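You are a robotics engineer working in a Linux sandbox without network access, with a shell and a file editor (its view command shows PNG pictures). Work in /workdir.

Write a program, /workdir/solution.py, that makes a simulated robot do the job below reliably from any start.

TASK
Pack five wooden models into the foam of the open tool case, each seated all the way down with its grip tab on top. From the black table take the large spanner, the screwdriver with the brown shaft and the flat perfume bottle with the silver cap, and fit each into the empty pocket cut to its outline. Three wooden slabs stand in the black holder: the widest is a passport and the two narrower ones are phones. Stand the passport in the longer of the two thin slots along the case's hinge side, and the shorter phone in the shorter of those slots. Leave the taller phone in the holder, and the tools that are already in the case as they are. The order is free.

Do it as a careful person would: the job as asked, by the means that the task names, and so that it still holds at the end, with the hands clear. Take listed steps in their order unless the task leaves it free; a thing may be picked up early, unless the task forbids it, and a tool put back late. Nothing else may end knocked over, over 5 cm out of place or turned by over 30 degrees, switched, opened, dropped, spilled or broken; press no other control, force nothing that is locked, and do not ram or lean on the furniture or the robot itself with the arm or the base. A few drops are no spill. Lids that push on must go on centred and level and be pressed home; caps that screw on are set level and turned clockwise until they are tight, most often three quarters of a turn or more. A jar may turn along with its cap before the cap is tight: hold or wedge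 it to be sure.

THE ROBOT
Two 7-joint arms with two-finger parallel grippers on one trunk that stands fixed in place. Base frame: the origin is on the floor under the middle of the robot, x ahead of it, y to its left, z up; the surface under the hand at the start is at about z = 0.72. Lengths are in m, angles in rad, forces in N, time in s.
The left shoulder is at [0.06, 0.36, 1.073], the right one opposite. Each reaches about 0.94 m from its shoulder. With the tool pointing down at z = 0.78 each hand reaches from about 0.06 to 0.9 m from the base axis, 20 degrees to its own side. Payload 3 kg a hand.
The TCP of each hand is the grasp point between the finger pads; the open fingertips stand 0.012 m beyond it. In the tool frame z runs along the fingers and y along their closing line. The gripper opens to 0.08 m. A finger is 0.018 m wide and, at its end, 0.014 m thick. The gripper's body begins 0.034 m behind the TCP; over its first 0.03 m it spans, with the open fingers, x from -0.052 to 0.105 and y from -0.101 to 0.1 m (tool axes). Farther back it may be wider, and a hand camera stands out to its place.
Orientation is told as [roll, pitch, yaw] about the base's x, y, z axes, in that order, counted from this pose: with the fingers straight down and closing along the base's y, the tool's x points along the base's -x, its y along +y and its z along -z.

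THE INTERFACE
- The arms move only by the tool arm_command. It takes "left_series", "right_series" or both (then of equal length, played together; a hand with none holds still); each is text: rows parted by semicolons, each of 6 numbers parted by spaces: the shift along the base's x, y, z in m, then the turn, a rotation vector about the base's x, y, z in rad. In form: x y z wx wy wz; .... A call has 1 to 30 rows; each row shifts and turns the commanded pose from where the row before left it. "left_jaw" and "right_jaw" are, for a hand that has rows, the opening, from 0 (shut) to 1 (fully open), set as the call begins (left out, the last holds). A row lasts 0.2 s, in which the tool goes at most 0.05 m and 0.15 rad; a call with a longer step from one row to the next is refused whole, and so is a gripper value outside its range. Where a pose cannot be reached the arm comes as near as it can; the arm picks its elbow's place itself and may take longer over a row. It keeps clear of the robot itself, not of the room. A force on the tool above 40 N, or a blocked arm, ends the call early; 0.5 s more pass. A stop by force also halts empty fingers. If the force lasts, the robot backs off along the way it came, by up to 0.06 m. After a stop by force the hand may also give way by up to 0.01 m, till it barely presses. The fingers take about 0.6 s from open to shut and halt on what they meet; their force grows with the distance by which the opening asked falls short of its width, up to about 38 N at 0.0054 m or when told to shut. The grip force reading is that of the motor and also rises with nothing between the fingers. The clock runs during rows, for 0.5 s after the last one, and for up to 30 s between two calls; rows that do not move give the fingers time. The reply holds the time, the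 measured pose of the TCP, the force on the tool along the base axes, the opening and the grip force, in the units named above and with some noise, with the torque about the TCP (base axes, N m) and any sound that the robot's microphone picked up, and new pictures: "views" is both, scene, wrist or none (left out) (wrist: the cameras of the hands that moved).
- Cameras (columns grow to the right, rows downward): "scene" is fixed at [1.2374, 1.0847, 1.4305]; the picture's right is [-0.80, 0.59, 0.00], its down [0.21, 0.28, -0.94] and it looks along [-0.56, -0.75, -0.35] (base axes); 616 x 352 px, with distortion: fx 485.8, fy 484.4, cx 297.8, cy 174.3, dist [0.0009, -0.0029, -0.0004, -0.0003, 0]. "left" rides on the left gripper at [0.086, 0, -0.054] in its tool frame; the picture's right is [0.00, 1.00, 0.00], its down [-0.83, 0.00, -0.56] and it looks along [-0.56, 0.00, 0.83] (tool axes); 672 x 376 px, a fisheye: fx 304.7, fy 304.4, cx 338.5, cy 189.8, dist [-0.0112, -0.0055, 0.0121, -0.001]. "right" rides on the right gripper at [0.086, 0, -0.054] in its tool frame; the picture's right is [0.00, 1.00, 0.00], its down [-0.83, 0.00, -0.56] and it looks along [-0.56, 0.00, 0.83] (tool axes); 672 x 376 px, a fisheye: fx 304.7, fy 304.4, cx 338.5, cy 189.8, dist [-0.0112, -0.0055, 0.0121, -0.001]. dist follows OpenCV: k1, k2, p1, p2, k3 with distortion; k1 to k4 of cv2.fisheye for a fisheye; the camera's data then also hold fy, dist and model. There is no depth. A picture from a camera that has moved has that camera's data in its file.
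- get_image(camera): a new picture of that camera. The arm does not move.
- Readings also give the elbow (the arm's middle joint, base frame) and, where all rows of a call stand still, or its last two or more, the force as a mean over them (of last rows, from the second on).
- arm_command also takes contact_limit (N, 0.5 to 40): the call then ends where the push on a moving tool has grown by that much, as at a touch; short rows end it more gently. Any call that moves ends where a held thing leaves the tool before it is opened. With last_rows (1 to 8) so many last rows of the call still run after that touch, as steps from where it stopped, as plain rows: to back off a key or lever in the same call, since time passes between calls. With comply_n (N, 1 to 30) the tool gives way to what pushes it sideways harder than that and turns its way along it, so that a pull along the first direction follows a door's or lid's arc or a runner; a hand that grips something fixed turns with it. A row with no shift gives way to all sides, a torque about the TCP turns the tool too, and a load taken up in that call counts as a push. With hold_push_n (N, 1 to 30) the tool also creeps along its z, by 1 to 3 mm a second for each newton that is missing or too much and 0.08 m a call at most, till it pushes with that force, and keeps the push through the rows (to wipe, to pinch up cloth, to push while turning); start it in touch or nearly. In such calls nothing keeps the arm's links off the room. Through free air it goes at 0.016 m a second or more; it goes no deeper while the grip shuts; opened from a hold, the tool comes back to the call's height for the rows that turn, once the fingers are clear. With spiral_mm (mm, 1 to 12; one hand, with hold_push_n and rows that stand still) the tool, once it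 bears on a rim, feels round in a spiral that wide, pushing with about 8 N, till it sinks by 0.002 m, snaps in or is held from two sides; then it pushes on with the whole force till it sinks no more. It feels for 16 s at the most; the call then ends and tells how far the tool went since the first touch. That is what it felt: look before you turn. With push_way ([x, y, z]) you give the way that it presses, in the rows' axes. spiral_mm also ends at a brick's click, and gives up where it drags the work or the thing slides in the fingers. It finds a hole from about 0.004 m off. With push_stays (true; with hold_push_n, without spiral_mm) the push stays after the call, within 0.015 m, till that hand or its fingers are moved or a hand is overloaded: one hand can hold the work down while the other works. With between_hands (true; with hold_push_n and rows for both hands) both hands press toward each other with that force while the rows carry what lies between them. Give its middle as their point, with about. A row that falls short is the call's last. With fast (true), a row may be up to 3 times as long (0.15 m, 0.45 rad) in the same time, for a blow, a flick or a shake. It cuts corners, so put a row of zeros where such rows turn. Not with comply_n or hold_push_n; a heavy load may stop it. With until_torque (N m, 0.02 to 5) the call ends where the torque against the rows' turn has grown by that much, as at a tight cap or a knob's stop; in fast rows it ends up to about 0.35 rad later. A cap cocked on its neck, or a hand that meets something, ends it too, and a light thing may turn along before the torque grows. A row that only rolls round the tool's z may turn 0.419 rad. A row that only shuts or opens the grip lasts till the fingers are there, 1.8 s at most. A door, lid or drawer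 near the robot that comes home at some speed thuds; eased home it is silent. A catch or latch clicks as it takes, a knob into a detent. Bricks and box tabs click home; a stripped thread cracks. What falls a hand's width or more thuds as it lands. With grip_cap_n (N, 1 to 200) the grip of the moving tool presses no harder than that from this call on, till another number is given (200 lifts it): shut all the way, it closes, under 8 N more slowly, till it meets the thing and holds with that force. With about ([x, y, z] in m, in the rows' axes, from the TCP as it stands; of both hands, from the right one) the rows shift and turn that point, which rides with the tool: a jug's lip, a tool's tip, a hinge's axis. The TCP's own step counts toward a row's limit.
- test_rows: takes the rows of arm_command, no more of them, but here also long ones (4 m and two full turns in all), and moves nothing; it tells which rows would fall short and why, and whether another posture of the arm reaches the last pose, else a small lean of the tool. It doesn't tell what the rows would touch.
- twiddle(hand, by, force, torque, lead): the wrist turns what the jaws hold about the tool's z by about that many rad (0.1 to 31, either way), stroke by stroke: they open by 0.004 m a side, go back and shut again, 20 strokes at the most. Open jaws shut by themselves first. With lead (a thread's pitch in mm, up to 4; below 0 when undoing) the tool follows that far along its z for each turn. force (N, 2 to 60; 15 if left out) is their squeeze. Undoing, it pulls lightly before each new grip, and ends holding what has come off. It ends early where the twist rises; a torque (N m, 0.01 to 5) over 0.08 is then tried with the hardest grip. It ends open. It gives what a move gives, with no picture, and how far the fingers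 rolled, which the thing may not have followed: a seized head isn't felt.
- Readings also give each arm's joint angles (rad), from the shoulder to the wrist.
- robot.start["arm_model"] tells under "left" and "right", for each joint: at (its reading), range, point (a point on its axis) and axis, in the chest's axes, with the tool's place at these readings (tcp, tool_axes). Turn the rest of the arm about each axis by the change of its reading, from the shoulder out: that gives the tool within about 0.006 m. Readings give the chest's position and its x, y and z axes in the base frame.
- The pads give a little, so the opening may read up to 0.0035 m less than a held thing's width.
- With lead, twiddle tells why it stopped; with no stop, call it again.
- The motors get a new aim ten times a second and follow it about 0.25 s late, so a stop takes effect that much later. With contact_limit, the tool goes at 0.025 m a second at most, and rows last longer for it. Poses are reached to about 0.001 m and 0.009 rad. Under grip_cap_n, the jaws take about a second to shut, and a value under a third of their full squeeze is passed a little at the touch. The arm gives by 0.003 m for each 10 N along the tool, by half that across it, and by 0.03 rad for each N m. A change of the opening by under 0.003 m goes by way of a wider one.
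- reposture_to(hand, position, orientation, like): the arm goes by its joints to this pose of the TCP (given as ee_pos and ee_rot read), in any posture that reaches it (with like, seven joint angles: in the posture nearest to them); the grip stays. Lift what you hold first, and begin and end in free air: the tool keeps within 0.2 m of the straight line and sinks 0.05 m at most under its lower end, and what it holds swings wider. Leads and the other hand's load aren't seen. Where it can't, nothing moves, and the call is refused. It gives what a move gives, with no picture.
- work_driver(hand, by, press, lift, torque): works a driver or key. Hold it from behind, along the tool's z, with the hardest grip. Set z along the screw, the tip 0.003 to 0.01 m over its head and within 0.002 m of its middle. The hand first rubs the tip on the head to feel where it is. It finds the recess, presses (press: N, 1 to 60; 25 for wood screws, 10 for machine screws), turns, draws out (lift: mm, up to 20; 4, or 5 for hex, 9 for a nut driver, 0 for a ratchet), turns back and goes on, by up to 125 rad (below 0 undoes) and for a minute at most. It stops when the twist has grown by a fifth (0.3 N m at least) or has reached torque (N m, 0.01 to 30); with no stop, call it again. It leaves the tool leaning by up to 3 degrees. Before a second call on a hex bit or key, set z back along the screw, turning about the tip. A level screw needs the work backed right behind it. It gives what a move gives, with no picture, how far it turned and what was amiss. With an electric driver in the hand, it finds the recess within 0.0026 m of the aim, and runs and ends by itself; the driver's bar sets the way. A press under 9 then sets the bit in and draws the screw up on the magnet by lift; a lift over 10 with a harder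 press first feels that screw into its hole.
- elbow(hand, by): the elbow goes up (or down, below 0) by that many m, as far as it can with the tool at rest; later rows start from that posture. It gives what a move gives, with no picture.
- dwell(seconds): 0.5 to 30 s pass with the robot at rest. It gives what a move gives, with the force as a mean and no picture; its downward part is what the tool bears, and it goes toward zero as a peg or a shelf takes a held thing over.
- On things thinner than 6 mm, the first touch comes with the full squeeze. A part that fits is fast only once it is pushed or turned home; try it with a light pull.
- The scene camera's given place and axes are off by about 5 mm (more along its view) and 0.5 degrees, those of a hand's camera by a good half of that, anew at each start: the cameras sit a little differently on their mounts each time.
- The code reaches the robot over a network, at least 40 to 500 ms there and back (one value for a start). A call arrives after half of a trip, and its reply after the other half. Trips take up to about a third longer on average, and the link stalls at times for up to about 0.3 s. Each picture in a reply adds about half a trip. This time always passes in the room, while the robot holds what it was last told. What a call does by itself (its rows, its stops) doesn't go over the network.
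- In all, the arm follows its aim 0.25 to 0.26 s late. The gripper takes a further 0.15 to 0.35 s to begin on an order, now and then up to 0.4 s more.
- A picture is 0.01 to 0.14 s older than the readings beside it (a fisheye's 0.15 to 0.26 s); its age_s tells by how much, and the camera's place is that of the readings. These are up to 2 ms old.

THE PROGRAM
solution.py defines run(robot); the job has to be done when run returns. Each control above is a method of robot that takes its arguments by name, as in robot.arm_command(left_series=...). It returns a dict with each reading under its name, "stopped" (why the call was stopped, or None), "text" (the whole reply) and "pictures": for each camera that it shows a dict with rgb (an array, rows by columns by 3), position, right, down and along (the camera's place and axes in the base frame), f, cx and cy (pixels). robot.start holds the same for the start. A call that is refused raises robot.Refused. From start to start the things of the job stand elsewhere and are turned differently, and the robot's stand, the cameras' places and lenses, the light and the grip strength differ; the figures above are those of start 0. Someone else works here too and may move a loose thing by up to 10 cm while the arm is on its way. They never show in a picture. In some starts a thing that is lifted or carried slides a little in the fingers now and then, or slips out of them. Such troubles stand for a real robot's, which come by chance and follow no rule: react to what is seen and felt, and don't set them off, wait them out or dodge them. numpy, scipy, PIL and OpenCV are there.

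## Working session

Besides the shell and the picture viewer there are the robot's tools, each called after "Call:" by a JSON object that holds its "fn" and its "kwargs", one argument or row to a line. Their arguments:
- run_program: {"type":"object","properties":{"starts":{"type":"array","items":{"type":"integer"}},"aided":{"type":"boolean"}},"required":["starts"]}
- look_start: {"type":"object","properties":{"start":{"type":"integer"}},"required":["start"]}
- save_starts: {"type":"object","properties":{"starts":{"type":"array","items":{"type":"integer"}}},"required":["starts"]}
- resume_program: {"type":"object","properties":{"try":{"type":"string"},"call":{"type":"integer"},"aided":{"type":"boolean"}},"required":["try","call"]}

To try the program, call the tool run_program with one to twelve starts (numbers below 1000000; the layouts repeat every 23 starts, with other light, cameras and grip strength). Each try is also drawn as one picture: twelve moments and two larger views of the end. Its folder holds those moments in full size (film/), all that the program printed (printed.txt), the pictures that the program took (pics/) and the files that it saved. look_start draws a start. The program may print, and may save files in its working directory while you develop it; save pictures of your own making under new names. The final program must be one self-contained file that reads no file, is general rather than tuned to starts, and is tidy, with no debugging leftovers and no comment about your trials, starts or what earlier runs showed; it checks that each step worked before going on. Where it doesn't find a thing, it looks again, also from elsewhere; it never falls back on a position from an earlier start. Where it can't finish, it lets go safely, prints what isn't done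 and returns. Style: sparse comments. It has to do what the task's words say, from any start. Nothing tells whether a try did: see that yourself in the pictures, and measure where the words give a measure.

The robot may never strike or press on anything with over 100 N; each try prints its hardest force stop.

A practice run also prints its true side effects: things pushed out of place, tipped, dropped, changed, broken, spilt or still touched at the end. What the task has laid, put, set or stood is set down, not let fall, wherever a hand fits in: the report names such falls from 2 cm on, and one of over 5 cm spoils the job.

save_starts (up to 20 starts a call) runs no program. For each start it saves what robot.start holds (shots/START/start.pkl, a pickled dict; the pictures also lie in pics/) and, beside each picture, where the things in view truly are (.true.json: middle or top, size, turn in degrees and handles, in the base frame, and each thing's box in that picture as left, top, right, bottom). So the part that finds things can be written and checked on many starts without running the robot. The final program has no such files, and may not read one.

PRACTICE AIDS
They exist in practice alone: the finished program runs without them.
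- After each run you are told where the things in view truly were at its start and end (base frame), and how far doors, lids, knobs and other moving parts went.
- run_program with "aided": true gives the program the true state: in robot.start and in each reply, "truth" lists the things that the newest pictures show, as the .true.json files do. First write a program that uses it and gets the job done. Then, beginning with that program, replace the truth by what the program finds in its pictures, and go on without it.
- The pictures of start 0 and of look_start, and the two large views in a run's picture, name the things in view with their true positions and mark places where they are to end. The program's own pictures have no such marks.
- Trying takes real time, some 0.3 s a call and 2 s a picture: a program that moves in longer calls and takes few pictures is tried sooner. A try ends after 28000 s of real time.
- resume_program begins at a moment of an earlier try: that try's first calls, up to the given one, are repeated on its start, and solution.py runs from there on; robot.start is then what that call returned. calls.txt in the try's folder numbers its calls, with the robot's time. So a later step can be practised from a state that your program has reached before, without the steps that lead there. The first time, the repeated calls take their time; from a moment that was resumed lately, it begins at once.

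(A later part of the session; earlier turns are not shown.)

```bash
cd /workdir && cat src/f_job.py
```

```text
# ---------------------------------------------------------------- the job

HOVER = 0.06
CLEARANCE = 0.025
WIDE_REACH = (14, 8, 5, 3, 2, 2)
Plan = collections.namedtuple('Plan', 'arm hold width opening target')


def pick_of(costs, count):
    """Marks some of the possible choices: the cheapest, and as many again from among the rest."""
    order = np.argsort(costs, axis=None)[:np.isfinite(costs).sum()]
    chosen = np.zeros(costs.shape, bool)
    chosen.flat[np.r_[order[:count // 2], np.random.default_rng(0).permutation(order[count // 2:])[:count // 2]]] = True
    return chosen


class Job:
    def __init__(self, robot):
        self.left, self.right = self.arms = Arm(robot, 'left'), Arm(robot, 'right')
        self.tall_phone = slab('tall phone', 70.8, 9.5, 156.5, 7, 41.3, 176.6)
        self.passport = slab('passport', 90.6, 11.6, 125.1, 0, 46.6, 146.7, placed(-198.2, -151.5, -85))
        self.phone = slab('short phone', 70.8, 9.5, 128.5, 7, 41.3, 148.6, placed(-91.9, -150.9, -110))
        self.spanner, self.screwdriver, self.bottle = spanner(), screwdriver(), bottle()
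        self.to_pack = [self.bottle, self.passport, self.phone, self.screwdriver, self.spanner]
        self.models = [*self.to_pack, self.tall_phone]
        self.case = None
        self.holder = self.idle_arm = Boxes()
        self.holder_mark = self.spare_slot = None
        self.wary = True
        self.hold = None

    # ---- what is where

    def furniture(self):
        return (CASE + GLASS).at(self.case) + self.holder

    def things(self, without=None):
        return sum((m.bulk.at(m.pose) for m in self.models if m.pose is not None and m is not without), Boxes())

    def obstacles(self, without=None):
        """While things are being looked for, this takes in all that could stand on the table."""
        return TABLE.grown(0.2 * Z * self.wary) + self.furniture() + self.things(without) + self.idle_arm

    def screens(self, without=None):
        """What hides things from a camera; the top of the foam is left open."""
        sunk = Boxes(CASE.frames[:1], CASE.halves[:1] - 5 * MM) + Boxes(CASE.frames[1:], CASE.halves[1:])
        return sunk.at(self.case) + self.things(without).grown(2 * MM)

    def missing(self):
        return [model for model in self.models if model.pose is None]

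    def in_case(self, frame):
        x, y, z = origin(inverse(self.case) @ frame)
        return abs(x) < 0.33 and abs(y) < 0.25 and z > -0.15

    def in_holder(self, model, frame):
        return model.slab and frame[2, 2] > 0.9 and 0.01 < origin(frame)[2] - TABLE_Z < HOLDER_HEIGHT

    def packed(self, model):
        if model.pose is None:
            return False
        offset = inverse(self.case @ model.seat) @ model.pose
        return norm(origin(offset)) < 0.01 and abs(carry(offset, model.points) - model.points)[:, 2].max() < 5 * MM

    def sunk(self, model, frame):
        """How deep a model at this pose stands in the foam or the holder."""
        lowest = min(carry(frame, model.points), key=lambda point: point[2])
        if self.in_holder(model, frame) or self.holder.distance(lowest) < -5 * MM:
            return TABLE_Z + HOLDER_HEIGHT - lowest[2]
        return max(FOAM_Z - lowest[2], 0) if self.in_case(pose(lowest)) else 0

    # ---- going and looking

    def travel(self, arm, goal, look=False):
        found = arm.kinematics.route(arm.joints, arm.tool, goal, arm.opening, self.obstacles())
        if found:
            arm.move(found[0][1:], look=look)
        return bool(found)

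    def other(self, arm):
        return self.left if arm is self.right else self.right

    def activate(self, arm):
        other = self.other(arm)
        self.idle_arm = other.kinematics.boxes(other.joints)

    def go_to(self, arm, goal):
        self.activate(arm)
        if norm(difference(arm.tool, goal)) < 0.02 or self.travel(arm, goal):
            return
        upright = pose(origin(arm.tool), Z * (heading(arm.tool[:, 1:]) - np.pi / 2)) @ DOWN
        steps = [shifted(start, np.multiply(offset, MM)) for offset in ((0, 0, 60), (-80, 0, 60), (0, 0, 150), (-150, 0, 100))
                 for start in (arm.tool, upright)]
        for step in steps:
            joints = arm.kinematics.line(arm.joints, [arm.tool, step], arm.opening, self.obstacles(), play=-0.02, margin=-5 * MM)
            if joints is not None and arm.kinematics.route(joints, step, goal, arm.opening, self.obstacles(), tries=2):
                arm.move([step], 0.02)
                if self.travel(arm, goal):
                    return
        raise Setback(f'the {arm.side} arm has no way out')

    def make_room(self, arm):
        self.go_to(self.other(arm), self.other(arm).parking)
        self.activate(arm)

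    def look_at(self, arm, target, distance, yaw, slant=0):
        """A view of the target from about this distance, yaw and angle to the vertical, or None."""
        options = np.array(list(itertools.product((1, 1.2, 1.45), (0, -20, 20, -45, 45), range(-30, 31, 10))))
        tools = facing((yaw + options[:, 1]) * DEG, options[:, 2] * DEG)
        sight = tools[:, :3, :3] @ unit(LENS_AXES @ (0, -0.12, 1))
        eyes = target - sight * distance * options[:, :1]
        tools[:, :3, 3] = eyes - tools[:, :3, :3] @ LENS_PLACE
        joints, play = arm.kinematics.posture(tools)
        obstacles, screens = self.obstacles(), self.screens()
        room = np.minimum(arm.kinematics.room(joints, obstacles), hand_room(tools, arm.opening, obstacles + TRUNK, fine=False))
        cost = 2 * options[:, 0] + abs(options[:, 1]) / 40 - 4 * np.cos(np.arccos(-sight[:, 2]) - slant * DEG)
        able = [k for k in np.argsort(cost) if play[k] > 0.2 and room[k] > 0.025
                and not screens.hide(eyes[k], (target + 0.06 * unit(eyes[k] - target))[None])[0]]
        for k in able[:4]:
            if self.travel(arm, tools[k], look=True):
                return arm.view()

    def views_of(self, arm, target, *wishes):
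        self.make_room(arm)
        views = [self.look_at(arm, np.asarray(target, float), distance, arm.outward * yaw, *slant)
                 for distance, yaw, *slant in wishes]
        return [view for view in views if view]

    def spot(self, x, y, z):
        """A place given by x and y in the case's frame, at the height z."""
        return carry(self.case, np.array([(x, y, z - FOAM_Z)]))[0]

    # ---- finding

    def find_the_case(self):
        self.case = find_case([arm.view() for arm in self.arms])
        for arm, yaw in itertools.product(self.arms, (-0.4, 0.8, -0.4)):
            if self.case is None:
                self.case = find_case([arm.move([arm.tool @ turn(Z, yaw)], look=True)])
        if self.case is None:
            raise Setback('the case is not in sight')

    def calibrate(self, arm):
        """Fits the case and the camera's mount to views of the foam from several sides."""
        middle = self.spot(-0.17, 0.03 if arm is self.left else -0.06, FOAM_Z)
        views = self.views_of(arm, middle, (0.3, 0), (0.2, -130), (0.2, -70), (0.18, -10), (0.2, 50))
        for _ in range(2):
            fit = Fit(views, FOAM, self.case, (20, 20, 0.3, 0.02, 0.02, 3), screens=self.things(), calibrate=True,
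                      reaches=WIDE_REACH) if len(views) > 1 else None
            if fit and fit.match > 0.4:
                self.case = arm.case = fit.pose
                colours = np.concatenate([view.sample(view.rgb, carry(self.case, FOAM.edges[:, :3])) for view in views])
                arm.camera.green_gain, arm.camera.blue_gain = np.median(colours[:, :1] / (colours[:, 1:] + 0.1), 0).tolist()
                return
            arm.camera.mount = Camera().mount
            views += self.views_of(arm, middle, (0.26, -40), (0.26, 20))
            found = find_case(views) if views else None
            self.case = self.case if found is None else found
        raise Setback(f'the {arm.side} camera cannot make out the foam')

    def track_case(self, arm, view):
        """Updates the case from a view of its foam, and follows it with all that lies in it if it has been shifted."""
        screens = self.things().grown(4 * MM)
        fit = Fit([view], FOAM, arm.case, (1, 1, 0.1, 0.01, 0.01, 0.2), screens=screens, reaches=(5, 3, 2, 2))
        if fit.count < 60:
            return
        if fit.match < 0.4:
            found = find_case([view])
            fit = Fit([view], FOAM, arm.case if found is None else found, (10, 10, 0.1, 0.01, 0.01, 2), screens=screens,
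                      reaches=WIDE_REACH)
            if fit.match < 0.65 or fit.count < 150:
                return
            shift = fit.pose @ inverse(arm.case)
            for model in filter(self.packed, self.to_pack):
                model.pose = shift @ model.pose
            for either in self.arms:
                either.case = shift @ either.case
        self.case = arm.case = fit.pose

    def refine(self, model, views, guess, slack, **options):
        screens = self.screens(model)
        if self.in_holder(model, guess):
            screens += HOLDER_SLOT.at(pose(origin(guess) * (1, 1, 0) + TABLE_Z * Z, Z * heading(guess)))
        else:
            screens += self.holder.grown(-3 * MM)
        return Fit(views, model, guess, slack, **{'pivot': pose(origin(guess), Z * heading(guess)), 'screens': screens, **options})

    def at_rest(self, model, views, guess, reaches=(8, 5, 3, 2, 2)):
        """The fit of a model that rests in the same attitude as the guess."""
        slack = (8, 8, 0.2, 2, 0.2, 5) if model.slab and guess[2, 2] > 0.9 else (8, 8, 0.2, 0.1, 0.1, 5)
        return self.refine(model, views, guess, slack, reaches=reaches)

    def upright_fits(self, model, views, region, height):
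        guesses = [self.case @ model.seat] if height == FOAM_Z and model.seat is not None else []
        if height == TABLE_Z or not model.slab:
            rest = pose((HOLDER_FLOOR_Z if model.slab else height) * Z)
            guesses += candidates(model, functools.partial(woodiness, views, self.screens()), region, rest)
        fits = [self.at_rest(model, views, guess) for guess in guesses if self.vacant(model, guess)]
        best = max(fits, key=lambda fit: fit.score, default=None)
        if best and 0.3 < best.score < 0.85:
            fits += [self.at_rest(model, views, guess) for guess in model.lookalikes(best.pose)]
        return fits

    def fallen_fits(self, model, views, middle):
        guesses = silhouette_poses(model, views, self.things().grown(4 * MM), (TABLE + self.furniture()).grown(-3 * MM), middle)

        def fit(guess):
            return self.refine(model, views, guess, (10, 10, 10, 8, 8, 8), pivot=pose(middle), reaches=WIDE_REACH)

        best = max(map(fit, guesses), key=lambda found: found.score)
        return [best, *map(fit, model.flips(best.pose))]

    def recognise(self, views, region, height):
        """Searches a region (x0, x1, y0, y1) of a surface for the missing models; the best fits claim their places first."""
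        def claim(least):
            for score, frame, model in sorted(found, key=lambda entry: -entry[0]):
                if model.pose is None and score > least and self.vacant(model, frame):
                    model.pose = frame

        found = [(fit.score + 0.1, fit.pose, model) for model in self.missing() if views
                 for fit in self.upright_fits(model, views, region, height)]
        claim(0.9)
        fallen = [model for model in self.to_pack if model.pose is None and model.leads]
        if fallen and len(views) > 1:
            for middle in stray_wood(views, self.screens(), self.things().grown(4 * MM), self.furniture(), region, height):
                found += [(fit.score, fit.pose, model) for model in fallen for fit in self.fallen_fits(model, views, middle)]
        claim(0.7 if fallen else 0.6)

    def vacant(self, model, frame):
        return np.mean(self.things(model).distance(carry(frame, model.points)) < 3 * MM) < 0.2

    def survey(self):
        """Looks over the table in front of the case, and then over the foam, until every model is found."""
        x, y, _ = origin(self.case)
        views = []
        for distance, yaws in ((0.42, (0, -70)), (0.38, (50, -120))):
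            if self.missing():
                for arm, stations in ((self.right, (-0.12,)), (self.left, (0.14, 0.45))):
                    if arm.case is None:
                        self.calibrate(arm)
                    for station in stations:
                        views += self.views_of(arm, self.spot(-0.5, station, TABLE_Z + 0.03), *((distance, yaw) for yaw in yaws))
                self.recognise(views, (x - 0.78, x - 0.05, y - 0.45, y + 0.95), TABLE_Z)
            if self.missing():
                views_of_foam = self.views_of(self.left, self.spot(-0.14, 0, FOAM_Z), *((0.33, yaw) for yaw in yaws))
                self.recognise(views_of_foam, (x - 0.34, x + 0.2, y - 0.26, y + 0.26), FOAM_Z)

    def search(self):
        """Looks for the missing models, first where they were last known to be."""
        for arm in self.arms:
            if origin(arm.tool)[2] < 1.05:
                self.go_to(arm, arm.ready)
        self.wary = True
        try:
            for model in self.missing():
                for lead in model.leads:
                    if model.pose is None:
                        height = FOAM_Z if self.in_case(pose((*lead[:2], FOAM_Z))) else TABLE_Z
                        arm = min(self.arms, key=lambda arm: norm(lead - arm.kinematics.points[0]))
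                        views = self.views_of(arm, (*lead[:2], height + 0.04), (0.36, 0, 30), (0.34, -80, 25), (0.34, 70, 25))
                        self.recognise(views, np.repeat(lead[:2], 2) + (-0.26, 0.26, -0.26, 0.26), height)
            self.survey()
        finally:
            self.wary = False
        self.track_holder()

    def lose(self, model, *leads):
        """Marks a model as missing, together with the unpacked ones near it, which may have been moved as well."""
        place = origin(model.pose)
        for other in self.models:
            if other is model or other.pose is not None and not self.packed(other) and norm(origin(other.pose) - place) < 0.2:
                other.pose, other.leads, other.rechecked = None, [origin(other.pose), *leads], True

    def track_holder(self):
        """Outlines the holder round the slabs; later it goes along with the tall phone."""
        standing = [m for m in self.models if m.pose is not None and self.in_holder(m, m.pose)]
        if not standing:
            return
        anchor = standing[-1].pose
        mark = pose(origin(anchor) * (1, 1, 0) + TABLE_Z * Z, Z * heading(anchor))
        if self.holder_mark is None:
            feet = np.concatenate([carry(inverse(mark) @ m.pose, m.points[m.points[:, 2] < 0.05]) for m in standing]) / MM
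            low, high = feet.min(0) - (18, 22, 0), feet.max(0) + (18, 22, 0)
            self.holder = Boxes.spanning((low[0], high[0], low[1], high[1], 0, HOLDER_HEIGHT / MM)).at(mark)
< truncated lines 287-310 >
...t):
            yield self.turned_too(model, pose(origin(self.spare_slot), Z * heading(self.spare_slot)))
        for rest in model.rests[:3]:
            yield self.free_places(model, rest)

    def plans(self, model, grips, stages=()):
        """Plans to bring the model to its seat, best first; then plans to bring it to each group of stages."""
        others = self.obstacles(without=model)

        def strain(frame, among=True):
            return grips.strain(self.arms, frame, self.sunk(model, frame) + CLEARANCE, others + model.bulk.at(frame), among)

        stretch = [[norm(origin(model.pose) - arm.kinematics.points[0])] for arm in self.arms]
        pick = strain(model.pose) + grips.costs + 2 * np.array(stretch)
        eyes, screens = carry(model.pose @ grips.holds, LENS_PLACE[None])[:, 0], self.screens(model)
        marks = carry(model.pose, np.random.default_rng(0).permutation(model.points))
        pick += 3 * np.mean([screens.hide(mark, eyes) for mark in marks[self.holder.distance(marks) > 0][:12]], 0)
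        for failure in model.failures:
            pick[self.arms.index(failure.arm)] += norm(difference(failure.hold, grips.holds)[:, 3:]) < 0.3
        finish = None
        for places in filter(None, itertools.chain([self.turned_too(model, self.case @ model.seat)], stages)):
            useful = True
            if len(places) > 2:
                blocked = np.where(hand_room(places[0] @ grips.holds, WIDE, TABLE) > 0, 0, np.inf)
                useful = pick_of(pick + blocked, 70) | pick_of(finish + blocked, 40)
            costs = np.array([strain(place, useful) for place in places])
            if finish is not None:
                costs += (costs + finish).min((1, 2), keepdims=True) + 3
            totals = pick + costs
            for _ in range(10):
                place, arm, grip = np.unravel_index(totals.argmin(), totals.shape)
                if totals[place, arm, grip] < np.inf:
                    hold = grips.holds[grip]
                    yield Plan(self.arms[arm], hold, grips.widths[grip], grips.openings[grip], inverse(self.case) @ places[place])
                    totals[:, arm] += norm(difference(hold, grips.holds)[:, 3:]) < 0.2
                    totals[place] += 0.5
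                    totals[place, arm, grip] = np.inf
            finish = np.minimum(np.inf if finish is None else finish, costs.min(0) + grips.costs)

    def way_in(self, arm, joints, start, grasp, opening):
        """A route through the air to near a grasp, from where the hand goes straight down or along its fingers."""
        obstacles = self.obstacles()
        for height, back in itertools.product((HOVER, 0.13, 0.2), (Z, -grasp[:3, 2])):
            above = shifted(grasp, height * back)
            if hand_room(spread([grasp, above], 0.01, 1), opening, obstacles).min() > 0:
                route = arm.kinematics.route(joints, start, above, opening, obstacles, tries=2)
                there = arm.kinematics.line(route[1], [above, grasp], opening, obstacles) if route else None
                if there is not None:
                    return [*route[0][1:], shifted(grasp, HOVER * back)], there, back

    def way_out(self, arm, joints, model, frame, hold, opening, target, held=False):
        """The straight moves that free a held model, and the route from there to above its target."""
        grasp, goal = frame @ hold, target @ hold
        above = shifted(goal, (self.sunk(model, target) + CLEARANCE) * Z)
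        load, obstacles = carry(inverse(hold), model.points), self.obstacles(model)
        beside = self.furniture() + self.things(model)
        sunk = self.sunk(model, frame)
        slides = [np.zeros(3)] + [length * turn(Z, k * np.pi / 4)[:3, 0] for length in (0.02, 0.05, 0.09, 0.14) for k in range(8)]
        least = sunk + CLEARANCE
        heights = [h for h in (FOAM_Z + 0.045 - carry(frame, model.points)[:, 2].min(), 0.13, 0.07) if h > least] + [least]
        margin, play, tries = (-1.5 * MM, 0.02, 12) if held else (0, 0.1, 4)
        for slide, height in itertools.product(slides, heights):
            clear = (sunk + (0.012 if sunk else 0.005)) * Z
            moves = [shifted(grasp, offset) for offset in (0 * Z, clear, clear + slide, height * Z + slide)]
            gaps = beside.distance(carry(spread(moves[1:], 0.01, 1), load)).min(1)
            if gaps.min() < min(8 * MM, gaps[0] - MM) or gaps[-1] < 6 * MM:
                continue
            free = arm.kinematics.line(joints, moves, opening, obstacles, play / 2, margin)
            if free is None:
                continue
            route = arm.kinematics.route(free, moves[-1], above, opening, obstacles, load, play, tries=2 + held)
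            if route and arm.kinematics.line(route[1], [above, goal], opening, obstacles, play / 2, margin) is not None:
                return moves[1:], route[0]
            tries -= 1
            if not tries:
                return None

    def choose(self, model):
        self.idle_arm = Boxes()
        usual, every = Grips(tab_grips(model)), Grips([*tab_grips(model), *other_grips(model)])
        for plan in itertools.chain(self.plans(model, usual), self.plans(model, every, self.stages(model))):
            arm, other = plan.arm, self.other(plan.arm)
            self.idle_arm = other.kinematics.boxes(other.parking_joints)
            way = self.way_in(arm, arm.ready_joints, arm.ready, model.pose @ plan.hold, plan.opening)
            way = way and self.way_out(arm, way[1], model, model.pose, plan.hold, plan.opening, arm.case @ plan.target)
            self.idle_arm = Boxes()
            if way:
                return plan

    # ---- picking and placing

    def approach(self, model, plan):
        """Brings the open hand near the model and checks that it is still there; gives the way back from it."""
        arm = plan.arm
        self.make_room(arm)
        self.go_to(arm, arm.ready)
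        arm.straighten()
        arm.open(plan.opening)
        way = self.way_in(arm, arm.joints, arm.tool, model.pose @ plan.hold, plan.opening)
        if not way:
            raise Setback(f'there is no way to the {model.name}')
        view = arm.move(way[0], look=True)
        guesses = [model.pose, *model.lookalikes(model.pose)]
        fit = best_fit((self.at_rest(model, [view], guess, WIDE_REACH) for guess in guesses), 0.85)
        if fit.match < (0.45 if model.rechecked else 0.65):
            self.lose(model)
            raise Setback(f'the {model.name} is not where it was')
        turned = norm(difference(model.pose, fit.pose)[3:])
        model.pose, model.rechecked = fit.pose, False
        if turned > 0.5:
            raise Setback(f'the {model.name} is turned otherwise')
        return way[2]

    def grasp(self, model, plan, back):
        arm, grasp = plan.arm, model.pose @ plan.hold
        above = shifted(grasp, HOVER * back)
        if arm.kinematics.line(arm.joints, [arm.tool, above, grasp], plan.opening, self.obstacles(), margin=-MM) is None:
            raise Setback(f'the way to the {model.name} is not free')
        arm.move([above, shifted(grasp, 0.03 * back)], 0.015)
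        if not arm.feel(grasp):
            arm.align(grasp, MM)
            arm.open(0)
        if arm.grips(plan.width):
            self.hold = inverse(model.pose) @ arm.tool
            if self.in_hand(model, plan, arm.look()) > 0.4:
                return
        arm.open(plan.opening)
        arm.move([above], 0.015)
        model.failures.append(plan)
        self.lose(model)
        raise Setback(f'the fingers missed the {model.name}')

    def in_hand(self, model, plan, view):
        """Updates where the hand is on the held model; gives how well the view bears that out."""
        model.pose = view.tool @ inverse(self.hold)
        slack = np.array((3, 0.7, 3, 0.7, 4, 0.7) if plan.width < 0.02 else (2, 0.7, 3, 1.5, 4, 3))

        def fits(*slips):
            for pitch, along, down in itertools.product(*slips):
                slip = shifted(view.tool, -down * MM * Z) @ placed(along, 0, 0) @ turn(Y, pitch * DEG) @ inverse(view.tool)
                yield self.refine(model, [view], slip @ model.pose, slack, pivot=view.tool, reaches=WIDE_REACH)

        if self.sunk(model, model.pose) > 0.04:
            return self.refine(model, [view], model.pose, slack / 2, pivot=view.tool).match
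        fit = best_fit(fits((0, -6, 6), (0, -6, 6), (0, 7)), 0.8)
        if fit.match < 0.55:
            fit = best_fit(itertools.chain([fit], fits(np.outer(range(18, 91, 12), (-1, 1)).flat, [0], (0, 7))), 0.7)
        if fit.match > 0.4:
            model.pose, self.hold = fit.pose, inverse(fit.pose) @ view.tool
        return fit.match

    def bring(self, model, plan, target):
        """Carries the held model to above its target and looks there; plans anew if it swings in the fingers."""
        arm = plan.arm
        for attempt in range(3):
            hold = self.hold
            ways = self.way_out(arm, arm.joints, model, arm.tool @ inverse(hold), hold, plan.opening, arm.case @ target, held=True)
            if not ways:
                raise Setback(f'the {model.name} cannot be carried in this grip')
            view = arm.move(ways[0], 0.015, look=plan.width > 0.009)
            if view:
                self.in_hand(model, plan, view)
            if norm(difference(hold, self.hold)[3:]) < 0.12:
                return arm.move(ways[1][1:], 0.03, 0.12, look=True)
        raise Setback(f'the {model.name} keeps swinging in the fingers')

    def deliver(self, model, plan, target):
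        """Carries the held model to a pose given in the case's frame, and lowers it until it rests there."""
        arm = plan.arm
        sunk = self.sunk(model, arm.case @ target)

        def aim(view, nudge):
            for _ in range(3):
                self.in_hand(model, plan, view)
                if self.in_case(arm.case @ target):
                    self.track_case(arm, view)
                goal = arm.case @ target @ placed(*nudge, 0) @ self.hold
                miss = difference(arm.tool, goal)
                if norm(miss[:2]) < 0.025 and norm(miss[3:]) < 0.15:
                    return goal, shifted(goal, (sunk + 7 * MM) * Z)
                view = self.bring(model, plan, target)
            raise Setback(f'the {model.name} cannot be lined up with its place')

        view = self.bring(model, plan, target)
        for nudge in ((0, 0), (0, 0), (2, 0), (-2, 0), (0, 2), (0, -2)):
            goal, entry = aim(view, nudge)
            level = shifted(entry, (origin(arm.tool) - origin(entry))[2].clip(0) * Z)
            goal, entry = aim(arm.move([level, entry], 0.01, 0.04, look=True), nudge)
            arm.align(entry, 0.5 * MM)
            touched = arm.feel(shifted(goal, 6 * MM * Z), overshoot=18 * MM)
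            if not arm.grips(plan.width):
                raise Setback(f'the {model.name} left the fingers')
            short = (origin(arm.tool) - origin(goal))[2]
            if touched and short < 9 * MM:
                return
            view = arm.move([shifted(arm.tool, (sunk - short + 0.02) * Z)], 0.01, look=True)
            if any(nudge) and short < sunk - 0.02:
                break
        raise Setback(f'the {model.name} does not go down into its place')

    def release(self, model, plan, expected):
        """Lets go, withdraws and checks how the model lies."""
        arm = plan.arm
        arm.open(plan.opening)
        model.pose = expected
        fit = self.at_rest(model, [arm.move([shifted(arm.tool, 0.045 * Z)], 0.015, look=True)], expected, WIDE_REACH)
        if fit.match > 0.5:
            model.pose = fit.pose
        else:
            self.lose(model)

    def abandon(self, model, plan, source):
        """After a setback, puts a model that is still held back where it came from, or else down where it is."""
        arm = plan.arm
        if arm.grips(plan.width):
                self.deliver(model, plan, inverse(arm.case) @ source)
                return self.release(model, plan, source)
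        if arm.grips(plan.width):
            arm.feel(shifted(arm.tool, (TABLE_Z - origin(arm.tool)[2]) * Z))
        arm.open(plan.opening)
        model.pose = arm.tool @ inverse(self.hold)
        self.lose(model, origin(source))

    def transfer(self, model, plan):
        source = None
        try:
            self.grasp(model, plan, self.approach(model, plan))
            source = model.pose
            self.deliver(model, plan, plan.target)
        except Exception:
            if model.pose is not None and (source is None or plan.arm.grips(plan.width)):
                model.failures.append(plan)
            if source is not None:
                self.abandon(model, plan, source)
            raise
        self.release(model, plan, plan.arm.case @ plan.target)

    def pack(self, model):
        """Makes a few attempts to pack a model; gives the last thing that went wrong."""
        trouble = None
        for _ in range(5):
            try:
                if model.pose is None:
                    self.search()
                if model.pose is None:
                    return f'the {model.name} was not found'
                if not self.packed(model):
                    plan = self.choose(model)
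                    if plan is None:
                        return f'no grip serves to move the {model.name}'
                    self.transfer(model, plan)
            except Exception as setback:
                trouble = str(setback)
        return trouble

    def inspect(self):
        """Checks that the packed models still lie in their seats."""
        arm = min(self.arms, key=lambda arm: norm(origin(arm.tool) - origin(self.case)))
        views = self.views_of(arm, self.spot(-0.16, 0, FOAM_Z), (0.33, 0))
        for view in views:
            self.track_case(arm, view)
            for model in filter(self.packed, self.to_pack):
                fit = self.at_rest(model, [view], model.pose)
                if fit.count > 40 and fit.match < 0.4:
                    self.lose(model)

    def run(self):
        troubles = {}
        try:
            self.find_the_case()
            self.search()
            for _ in range(4):
                troubles = {model: self.pack(model) for model in self.to_pack}
                with contextlib.suppress(Setback):
                    self.inspect()
                if all(map(self.packed, self.to_pack)):
                    break
        except Exception as setback:
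            troubles = dict.fromkeys(self.to_pack, str(setback))
        for arm in self.arms if self.case is not None else []:
            with contextlib.suppress(Setback):
                self.go_to(arm, arm.parking)
        for model in self.to_pack:
            if not self.packed(model):
                print(f'Not done: the {model.name} is not packed ({troubles[model] or "it does not lie in its seat"}).')


def run(robot):
    Job(robot).run()
```

```bash
cd /workdir && sed -n 283,314p src/f_job.py; cat src/e_hand.py; cat dev/mock.py; cat dev/drop.py; cat dev/aid.py
```

```text
        if self.holder_mark is None:
            feet = np.concatenate([carry(inverse(mark) @ m.pose, m.points[m.points[:, 2] < 0.05]) for m in standing]) / MM
            low, high = feet.min(0) - (18, 22, 0), feet.max(0) + (18, 22, 0)
            self.holder = Boxes.spanning((low[0], high[0], low[1], high[1], 0, HOLDER_HEIGHT / MM)).at(mark)
            self.holder_mark = mark if len(standing) == 3 else None
            self.spare_slot = self.passport.pose if self.passport in standing else None
        elif self.tall_phone in standing and norm(origin(mark) - origin(self.holder_mark)) > 8 * MM:
            mark = max(self.turned_too(self.tall_phone, mark), key=lambda frame: frame[:3, 0] @ self.holder_mark[:3, 0])
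            shift = mark @ inverse(self.holder_mark)
            self.holder, self.spare_slot, self.holder_mark = self.holder.at(shift), shift @ self.spare_slot, mark

    # ---- choosing a grip

    def turned_too(self, model, frame):
        return [frame, frame @ turn(Z, np.pi)] if model.slab else [frame]

    def free_places(self, model, rest):
        """Poses on the table at which the model, lying in this way, has room round it."""
        frames = np.array([placed(x, y, (TABLE_Z - FOAM_Z) / MM, yaw) @ rest for x, y, yaw in
                           itertools.product((-470, -530), range(80, 480, 60), range(0, 360, 30))])
        points = carry(frames, model.points)
        free = (self.furniture() + self.things(model)).distance(carry(self.case, points)).min(1) > 0.03
        free &= TABLE_TOP.distance(points).max(1) < -0.015
        return list(self.case @ np.random.default_rng(0).permutation(frames[free])[:36])

    def stages(self, model):
        """Groups of places where the model can be set down for a new grip, each a step farther from being packed."""
        if model.slab and self.spare_slot is not None and self.vacant(model, self.spare_slot):
            yield self.turned_too(model, pose(origin(self.spare_slot), Z * heading(self.spare_slot)))
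        for rest in model.rests[:3]:
            yield self.free_places(model, rest)



# ---------------------------------------------------------------- moving

SETTLE = 3


class Setback(Exception):
    """A step did not work out."""


class Arm:
    """One arm of the robot, with its gripper and camera."""

    def __init__(self, robot, side):
        self.robot, self.side = robot, side
        chest = pose(robot.start['chest position'])
        chest[:3, :3] = Rotation.from_matrix(np.transpose(robot.start['chest axes'])).as_matrix()
        self.kinematics = Kinematics(robot.start['arm_model'][side], chest)
        self.outward = 1 if side == 'left' else -1
        self.parking = pose((0.33, 0.56 * self.outward, 1.22)) @ DOWN
        self.ready = pose((0.41, 0.24 * self.outward, 1.2)) @ DOWN
        self.parking_joints, self.ready_joints = self.kinematics.posture(np.array([self.parking, self.ready]))[0]
        self.camera = Camera()
        self.case = None
        self.opening = WIDE
        self.read(robot.start)

    def read(self, reply):
        self.reply = reply
        self.tool = pose(reply[self.side + '_ee_pos'], Rotation.from_euler('xyz', reply[self.side + '_ee_rot']).as_rotvec()) @ DOWN
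        self.joints = np.array(reply[self.side + '_joint angles'])
        self.width = reply[self.side + '_width']

    def call(self, control, **arguments):
        try:
            self.read(control(**arguments))
        except self.robot.Refused as refusal:
            raise Setback(f'the {self.side} arm refused: {refusal}') from None

    def command(self, rows, **options):
        series = ';'.join(' '.join(f'{value:.6f}' for value in row) for row in rows)
        self.call(self.robot.arm_command, **{self.side + '_series': series}, **options)

    def move(self, poses, step=0.04, angle=0.13, look=False):
        way = [self.tool, *spread([self.tool, *poses], step, angle)]
        way = np.array(way + way[-1:] * (SETTLE if look else 0))
        for first in range(0, len(way) - 1, 30):
            part = way[first:first + 31]
            views = 'wrist' if look and first + 31 >= len(way) else 'none'
            self.command(difference(part[:-1], part[1:]), views=views)
            miss = difference(self.tool, part[-1])
            if self.reply['stopped'] or norm(miss[:3]) > 0.012 or norm(miss[3:]) > 0.06:
                raise Setback(self.reply['stopped'] or f'the {self.side} arm fell short')
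        return self.view() if look else None

    def feel(self, goal, overshoot=0.0):
        """Moves straight to the goal and then slowly lower; tells whether a touch ended the move."""
        way = [self.tool, *spread([self.tool, goal], 4.5 * MM, 0.03)]
        way = np.array(way + [shifted(goal, -depth * Z) for depth in np.arange(0, overshoot, 1.5 * MM) + 1.5 * MM])
        for first in range(0, len(way) - 1, 30):
            part = way[first:first + 31]
            self.command(difference(part[:-1], part[1:]), contact_limit=5)
            if self.reply['stopped']:
                return True
        return False

    def align(self, goal, tolerance):
        for _ in range(3):
            miss = difference(self.tool, goal)
            if norm(miss[:3]) < tolerance and norm(miss[3:]) < 8 * tolerance:
                return
            self.move([goal], 0.01, 0.04)

    def straighten(self):
        """At the ready pose, brings back an elbow that has wandered."""
        if abs(self.joints - self.ready_joints).max() > 0.15:
            self.call(self.robot.reposture_to, hand=self.side, position=origin(self.ready).tolist(), orientation=[0, 0, 0],
                      like=self.ready_joints.tolist())

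    def open(self, opening):
        if opening != self.opening:
            self.command(np.zeros((1, 6)), **{self.side + '_jaw': opening / WIDE})
            self.opening = opening

    def grips(self, width):
        return self.opening == 0 and abs(self.width + 0.5 * MM - width) < 2.5 * MM

    def view(self):
        return View(self.reply['pictures'][self.side], self.tool, self.width, self.camera)

    def look(self):
        self.command(np.zeros((1, 6)), views='wrist')
        return self.view()
"""Kinematic stand-in: exercises the job logic with ideal vision. usage: mock.py layout [slip-rate] [seed] [nasty]"""
import lib
from lib import *
from plan_test import put, describe
import importlib
REAL=dict(move=None)
exec(compile(open('/workdir/src/e_hand.py').read(),'/workdir/src/e_hand.py','exec'),lib.__dict__)
class Refused(Exception): pass
class Mock:
    Refused=Refused
    def __init__(s,layout,rate=0,seed=0,nasty=0.0):
        s.start=start(layout); s.rate=rate; s.rnd=np.random.default_rng(seed); s.nasty=nasty
        w=s.w=lib.Job(s); o=offset(layout); w.case=pose(np.array([.913,-.077,.928])+o); w.wary=False
        put(w,truth(layout),o); s.arms={a.side:a for a in w.arms}; s.held={}; s.clock=0; s.n=0; s.slots=[m.pose for m in (w.passport,w.phone)]; s.hits=0; s.slips=0
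    def reply(s,stopped=None,views=()):
        r=dict(stopped=stopped,text='',clock=s.clock,pictures={}); s.n+=1; s.clock+=.8
        for h,a in s.arms.items():
            r[h+'_ee_pos']=origin(a.tool).copy(); r[h+'_ee_rot']=Rotation.from_matrix((a.tool@inverse(DOWN))[:3,:3]).as_euler('xyz'); r[h+'_joint angles']=a.joints.copy(); r[h+'_width']=a.width
            if h in views:
                ax=a.tool[:3,:3]@LENS_AXES; r['pictures'][h]=dict(s.start['pictures'][h],right=ax[:,0],down=ax[:,1],along=ax[:,2])
        return r
    def gap(s,m):
        w=s.w; P=carry(m.pose,m.points)
        for seat in [*w.turned_too(m,w.case@m.seat),*[f for p in s.slots for f in w.turned_too(m,p) if m.slab]]:
            d=difference(seat,m.pose)
            if norm(d[:2])<.006 and norm(d[3:])<.06: return d[2]
        return (TABLE+w.furniture()+w.things(m)).distance(P).min()
    def drop(s,m,at=None,rest=None):
        w=s.w; c=carry(m.pose,m.middle[None])[0] if at is None else at
        if at is None and w.sunk(m,m.pose)>.01:
            m.pose=shifted(m.pose,-s.gap(m)*Z); return
        for k in range(400):
            r=rest if rest is not None else m.rests[s.rnd.integers(len(m.rests))] if m.slab or s.rnd.random()<s.nasty else m.rests[0]
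            p=c+s.rnd.normal(0,.02+k*.0005,3); z=FOAM_Z if w.in_case(pose((*p[:2],FOAM_Z))) else TABLE_Z
            T=pose((*p[:2],z),Z*(heading(m.pose)+s.rnd.normal(0,1.0)))@r
            if (w.furniture()+w.things(m)).distance(carry(shifted(T,3*MM*Z),m.points)).min()>2*MM and TABLE_TOP.distance(carry(inverse(w.case)@T,m.middle[None]))[0]<0: break
        m.pose=T; print('   dropped',m.name,show(inverse(w.case)@T))
    def arm_command(s,views='none',contact_limit=None,**k):
        stopped=None
        for h,a in s.arms.items():
            if h+'_series' not in k: continue
            rows=np.array([r.split() for r in k[h+'_series'].split(';')],float); side=h
            if len(rows)>30 or norm(rows[:,:3]).max()>.05 or norm(rows[:,3:]).max()>.15: print('REFUSED'); raise Refused('step')
            if h+'_jaw' in k:
                a.width=k[h+'_jaw']*.08
                if not 0<=k[h+'_jaw']<=1: print('REFUSED'); raise Refused('jaw')
                if a.width==0:
                    for m in s.w.models:
                        for line,width,_ in m.pinches:
                            P=np.array(list(itertools.product((-8,0,8),np.arange(-40,40.1,.25),(0,6,11))))*MM
                            ins=P[m.bulk.at(m.pose).distance(carry(a.tool,P))<0]
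                            if len(ins) and abs(abs((m.pose[:3,:3]@line)@a.tool[:3,1])-1)<.01 and abs(np.ptp(ins[:,1])-width*MM)<4*MM: a.width=width*MM-.3*MM; s.held[h]=m,inverse(a.tool)@m.pose
                elif h in s.held:
                    m=s.held.pop(h)[0]
                    if all(m is not x[0] for x in s.held.values()):
                        g=s.gap(m)
                        if g>.004: print('   LET FALL',m.name,round(g,3)); s.drop(m)
            for row in rows:
                T=pose(rotvec=row[3:])@a.tool; T[:3,3]=origin(a.tool)+row[:3]; s.clock+=.2
                tr,pl=a.kinematics.follow(a.joints,np.array([[T,T]]))
                if pl.min()<0: print('   LIMIT',h); stopped='blocked'; break
                a.joints,a.tool=tr[0,-1],T
                m=s.held[h][0] if h in s.held else None
                if m: m.pose=T@s.held[h][1]
                o=s.arms['left' if h=='right' else 'right']
                ob=TABLE+s.w.furniture()+s.w.things(m)
                room=min(a.kinematics.room(a.joints,ob+o.kinematics.boxes(o.joints).grown(-.02))+.006,min(ob.distance(carry(T,p)).min() for p in hand_points(round(a.width+.0004,3),True)))
                if room<-.001: print('   COLLISION',s.n,h,round(room,4)); s.hits+=1
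                if m:
                    g=s.gap(m)
                    if g<=0 and contact_limit and row[2]<0:
                        a.tool=shifted(T,-g*Z); m.pose=a.tool@s.held[h][1]; stopped='touch'; break
                    if g<-.002: print('   LOAD HITS',s.n,m.name,round(g,4)); s.hits+=1
                    if g>.003 and abs(row).max()>0 and s.rnd.random()<s.rate:
                        del s.held[h]; a.width=0; s.slips+=1; s.drop(m); stopped='left the tool'; break
        return s.reply(stopped,[side] if views=='wrist' else [])
    def reposture_to(s,hand,position,orientation,like):
        a=s.arms[hand]; a.joints=np.array(like); a.tool=pose(position)@DOWN; s.clock+=3; return s.reply()
def near(m,T,guess,d=.03,a=.3):
    for F in R.w.turned_too(m,T):
        if norm(carry(F,m.middle[None])-carry(guess,m.middle[None]))[0]<d and norm(difference(F,guess)[3:])<a: return F
class FakeFit(lib.Fit):
    def __init__(s,views,shape,guess,*a,**k):
        s.count=200
        if shape is lib.FOAM: s.pose,s.match=R.w.case,.9; return
        m=next(m for m in R.w.models if m.name==shape.name); F=near(m,m.pose,guess)
        seen=any(v.shows(carry(m.pose,m.points),k.get('screens',Boxes())).mean()>.1 for v in views)
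        s.pose,s.match=(F,.9) if F is not None and seen else (guess,.15)
def fake_candidates(model,field,region,rest):
    m=next(m for m in R.w.models if m.name==model.name); x,y,_=carry(m.pose,m.middle[None])[0]
    return [m.pose] if region[0]<x<region[1] and region[2]<y<region[3] and abs(origin(m.pose)-origin(rest))[2]<.003 and m.pose[2,2]>.99 else []
def fake_stray(views,screens,things,furniture,region,height):
    C=[carry(m.pose,m.middle[None])[0] for m in R.w.to_pack]
    return [c for c in C if region[0]<c[0]<region[1] and region[2]<c[1]<region[3] and 0<c[2]-height<.17 and things.distance(c)>0]
lib.stray_wood=fake_stray
lib.silhouette_poses=lambda model,views,things,solid,middle:[T if norm(carry(T,model.middle[None])[0]-middle)<.01 else pose() for T in [next(m for m in R.w.models if m.name==model.name).pose]]
lib.Fit=FakeFit; lib.candidates=fake_candidates; lib.find_case=lambda v:R.w.case
_choose=lib.Job.choose
def choose(self,m):
    t=time.time(); p=_choose(self,m); print('PLAN',m.name[-8:],describe(p,m) if p else 'NONE','t%.0f cpu%.0f'%(R.clock,time.time()-t),flush=True); return p
lib.Job.choose=choose
def setback(self,*a): Exception.__init__(self,*a); print('  SETBACK',a[0],flush=True)
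lib.Setback.__init__=setback
import traceback
def guard(f):
    def g(*a,**k):
        try: return f(*a,**k)
        except lib.Setback: raise
        except Exception: print(traceback.format_exc()); raise
    return g
for n in 'transfer search choose inspect deliver find_the_case'.split(): setattr(lib.Job,n,guard(getattr(lib.Job,n)))
def make(*a):
    global R
    R=Mock(*a); return R
if __name__=='__main__':
    a=[eval(x) for x in sys.argv[1:]]; make(*a); t=time.time()
    lib.run(R); print('END',a,[int(R.w.packed(m)) for m in R.w.to_pack],'calls',R.n,'clock %.0f'%R.clock,'slips',R.slips,'hits',R.hits,'cpu %.0f'%(time.time()-t))
# ---- practice only: lets each model fall once
class Stop(BaseException): pass
RND=None; DROPPED=set()
_bring=Job.bring
def bring(self,model,plan,target):
    global RND
    if RND is None: RND=np.random.default_rng(int(abs(SPY.start['left_ee_pos'][0])*1e4)+int(SPY.start['pictures']['left']['rgb'].sum()))
    if model.name not in DROPPED: plan.arm.fuse=int(RND.integers(8,32)); plan.arm.model=model
    try: return _bring(self,model,plan,target)
    finally: plan.arm.fuse=None
Job.bring=bring
_command=Arm.command
def command(self,rows,**o):
    if SPY.last['clock']>1600: raise Stop()
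    fuse=getattr(self,'fuse',None)
    if fuse is None or fuse>=len(rows):
        if fuse is not None: self.fuse-=len(rows)
        return _command(self,rows,**o)
    if fuse: _command(self,rows[:fuse])
    print('SETBACK',SPY.n,'DROP at',np.round(origin(self.tool),2))
    _command(self,rows[fuse:fuse+3],**{self.side+'_jaw':min(1,(self.width+.012)/WIDE)})
    _command(self,np.zeros((1,6)),**{self.side+'_jaw':0})
    DROPPED.add(self.model.name); self.fuse=None; self.reply['stopped']='left the tool'
Arm.command=command
# ---- development logging
import pickle, time, traceback
NAMES={'large spanner':'large wooden spanner','screwdriver':'wooden screwdriver','perfume bottle':'wooden perfume bottle','passport':'wooden passport','short phone':'small wooden phone','tall phone':'large wooden phone'}
def show(T): return '(%.1f %.1f %.1f|%.1f %.1f %.1f)'%(*origin(T)*1e3,*Rotation.from_matrix(T[:3,:3]).as_euler('xyz')/DEG) if T is not None else 'None'
def six(d): return ' '.join('%.1f'%v for v in d*([1e3]*3+[1/DEG]*3))
import builtins
def print(*a):
    with open('log.txt','a') as f: builtins.print(*a,file=f)
    if str(a[0]).startswith(('Not done','Traceback','calls')): builtins.print(*a)
class Spy:
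    def __init__(s,robot): s.r=robot; s.start=robot.start; s.Refused=robot.Refused; s.log=[robot.start]; s.n=0; s.last=robot.start; s.fits=[]; s.times=[]; s.truth={}; s.note(robot.start)
    def note(s,r):
        for x in r.get('truth') or []:
            if isinstance(x,dict) and 'centre' in x: s.truth[x['name']]=(s.n,x)
    def __getattr__(s,name):
        def call(**k):
            t=time.time(); r=getattr(s.r,name)(**k); s.n+=1; s.times.append((time.time()-t,r['clock']-s.last['clock'],len(r.get('pictures') or ()))); s.last=r; s.note(r)
            if r.get('pictures'): s.log.append(r); r['call']=s.n
            if r.get('stopped') and ('contact_limit' not in k or 'left the' in r['stopped']): print('   STOP',s.n,r['stopped'][:90],r['left_ee_pos'],r['right_ee_pos'])
            if 'sound' in r['text'].lower() or 'heard' in r['text'].lower(): print('   SOUND',s.n,[l[:150] for l in r['text'].split('\n') if 'sound' in l.lower() or 'heard' in l.lower()])
            if name!='arm_command': print('   call',s.n,name)
            return r
        return call
def versus(model,T):
    n,t=SPY.truth.get(NAMES[model.name],(None,None))
    if t is None or T is None: return ''
    return 'true%s-est %s yaw %s tilt %s'%('' if n==SPY.n else '@%d'%n,np.round((np.array(t['centre'])-carry(T,np.array([[0,0,model.height/2]]))[0])*1e3,1),t.get('yaw'),t.get('tilt'))
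_refine=Job.refine
def refine(self,model,views,guess,slack=None,**o):
    f=_refine(self,model,views,guess,slack,**o)
    if len(views)==1: print('  fit',SPY.n,model.name[-8:],show(f.pose),'m %.2f n %d'%(f.match,f.count),'moved',six(difference(guess,f.pose)),versus(model,f.pose))
    model.tried=getattr(model,'tried',[])+[round(f.score,2)]
    SPY.fits.append((model.name,[id(v.picture) for v in views],guess,f.pose))
    return f
Job.refine=refine
_rec=Job.recognise
def recognise(self,views,region,height):
    ms=self.missing()
    for m in ms: m.tried=[]
    _rec(self,views,region,height)
    for m in ms: print('FOUND',SPY.n,len(views),round(height,2),m.name[-8:],show(m.pose),m.tried,versus(m,m.pose))
Job.recognise=recognise
_choose=Job.choose
def choose(self,m):
    t=time.process_time(); p=_choose(self,m)
    if p is None: print('SETBACK',SPY.n,'NO PLAN',m.name,show(inverse(self.case)@m.pose),'cpu %.0f'%(time.process_time()-t)); return
    print('PLAN',SPY.n,m.name,'%s %s yaw %.0f tilt %.0f'%(p.arm.side,'w%.0f'%(p.width*1e3),(heading(p.hold[:,1:])/DEG-90)%360,np.arcsin(p.hold[2,0])/DEG),show(p.target),'t',SPY.last['clock'],'cpu %.0f'%(time.process_time()-t))
    return p
Job.choose=choose
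_cal=Job.calibrate
def calibrate(self,arm):
    _cal(self,arm); print('CAL',arm.side,show(arm.case),np.round(origin(inverse(Camera().mount)@arm.camera.mount)*1e3,1),np.round(rotvec(arm.camera.mount)*1e3,1),round(float(arm.camera.blue_gain),3),round(arm.camera.green_gain,3))
Job.calibrate=calibrate
_tc=Job.track_case
def track_case(self,arm,view):
    c=arm.case; _tc(self,arm,view); d=difference(c,arm.case)
    if norm(d[:3])>.001 or norm(d[3:])>.003 or c is arm.case: print('   case',SPY.n,six(d))
Job.track_case=track_case
_open=Arm.open
def open_(self,o):
    _open(self,o)
    if o==0: print('   shut',SPY.n,self.width,self.reply[self.side+'_finger_force'],self.reply[self.side+'_force'])
Arm.open=open_
_feel=Arm.feel
def feel(self,goal,overshoot=0):
    r=_feel(self,goal,overshoot)
    if r or overshoot: print('   feel',SPY.n,r,six(difference(shifted(goal,-overshoot/3*Z),self.tool)),self.reply[self.side+'_force'])
    return r
Arm.feel=feel
def setback(self,*a): Exception.__init__(self,*a); print('SETBACK',SPY.n,str(a[0])[:100])
Setback.__init__=setback
def guard(f):
    def g(*a,**k):
        try: return f(*a,**k)
        except Setback: raise
        except Exception: print(traceback.format_exc()); raise
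    return g
for n in 'transfer search choose inspect deliver find_the_case'.split(): setattr(Job,n,guard(getattr(Job,n)))
_run=run
def run(robot):
    global SPY
    spy=SPY=Spy(robot); t=time.process_time(); w=time.time()
    try: _run(spy)
    except BaseException: print(traceback.format_exc()[-300:])
    T=np.array(spy.times); c=np.linalg.lstsq(np.c_[np.ones(len(T)),T[:,1:]],T[:,0],rcond=None)[0]
    print('calls',spy.n,'pictures',len(spy.log),'cpu',round(time.process_time()-t),'clock',spy.last['clock'],'wall',round(time.time()-w),'per call/s/pic',c.round(2))
    ids={id(p):(k,h) for k,r in enumerate(spy.log) for h,p in r['pictures'].items()}
    pickle.dump(spy.log,open('log.pkl','wb')); pickle.dump([(n,[ids[i] for i in v],g,p) for n,v,g,p in spy.fits],open('fits.pkl','wb'))
```

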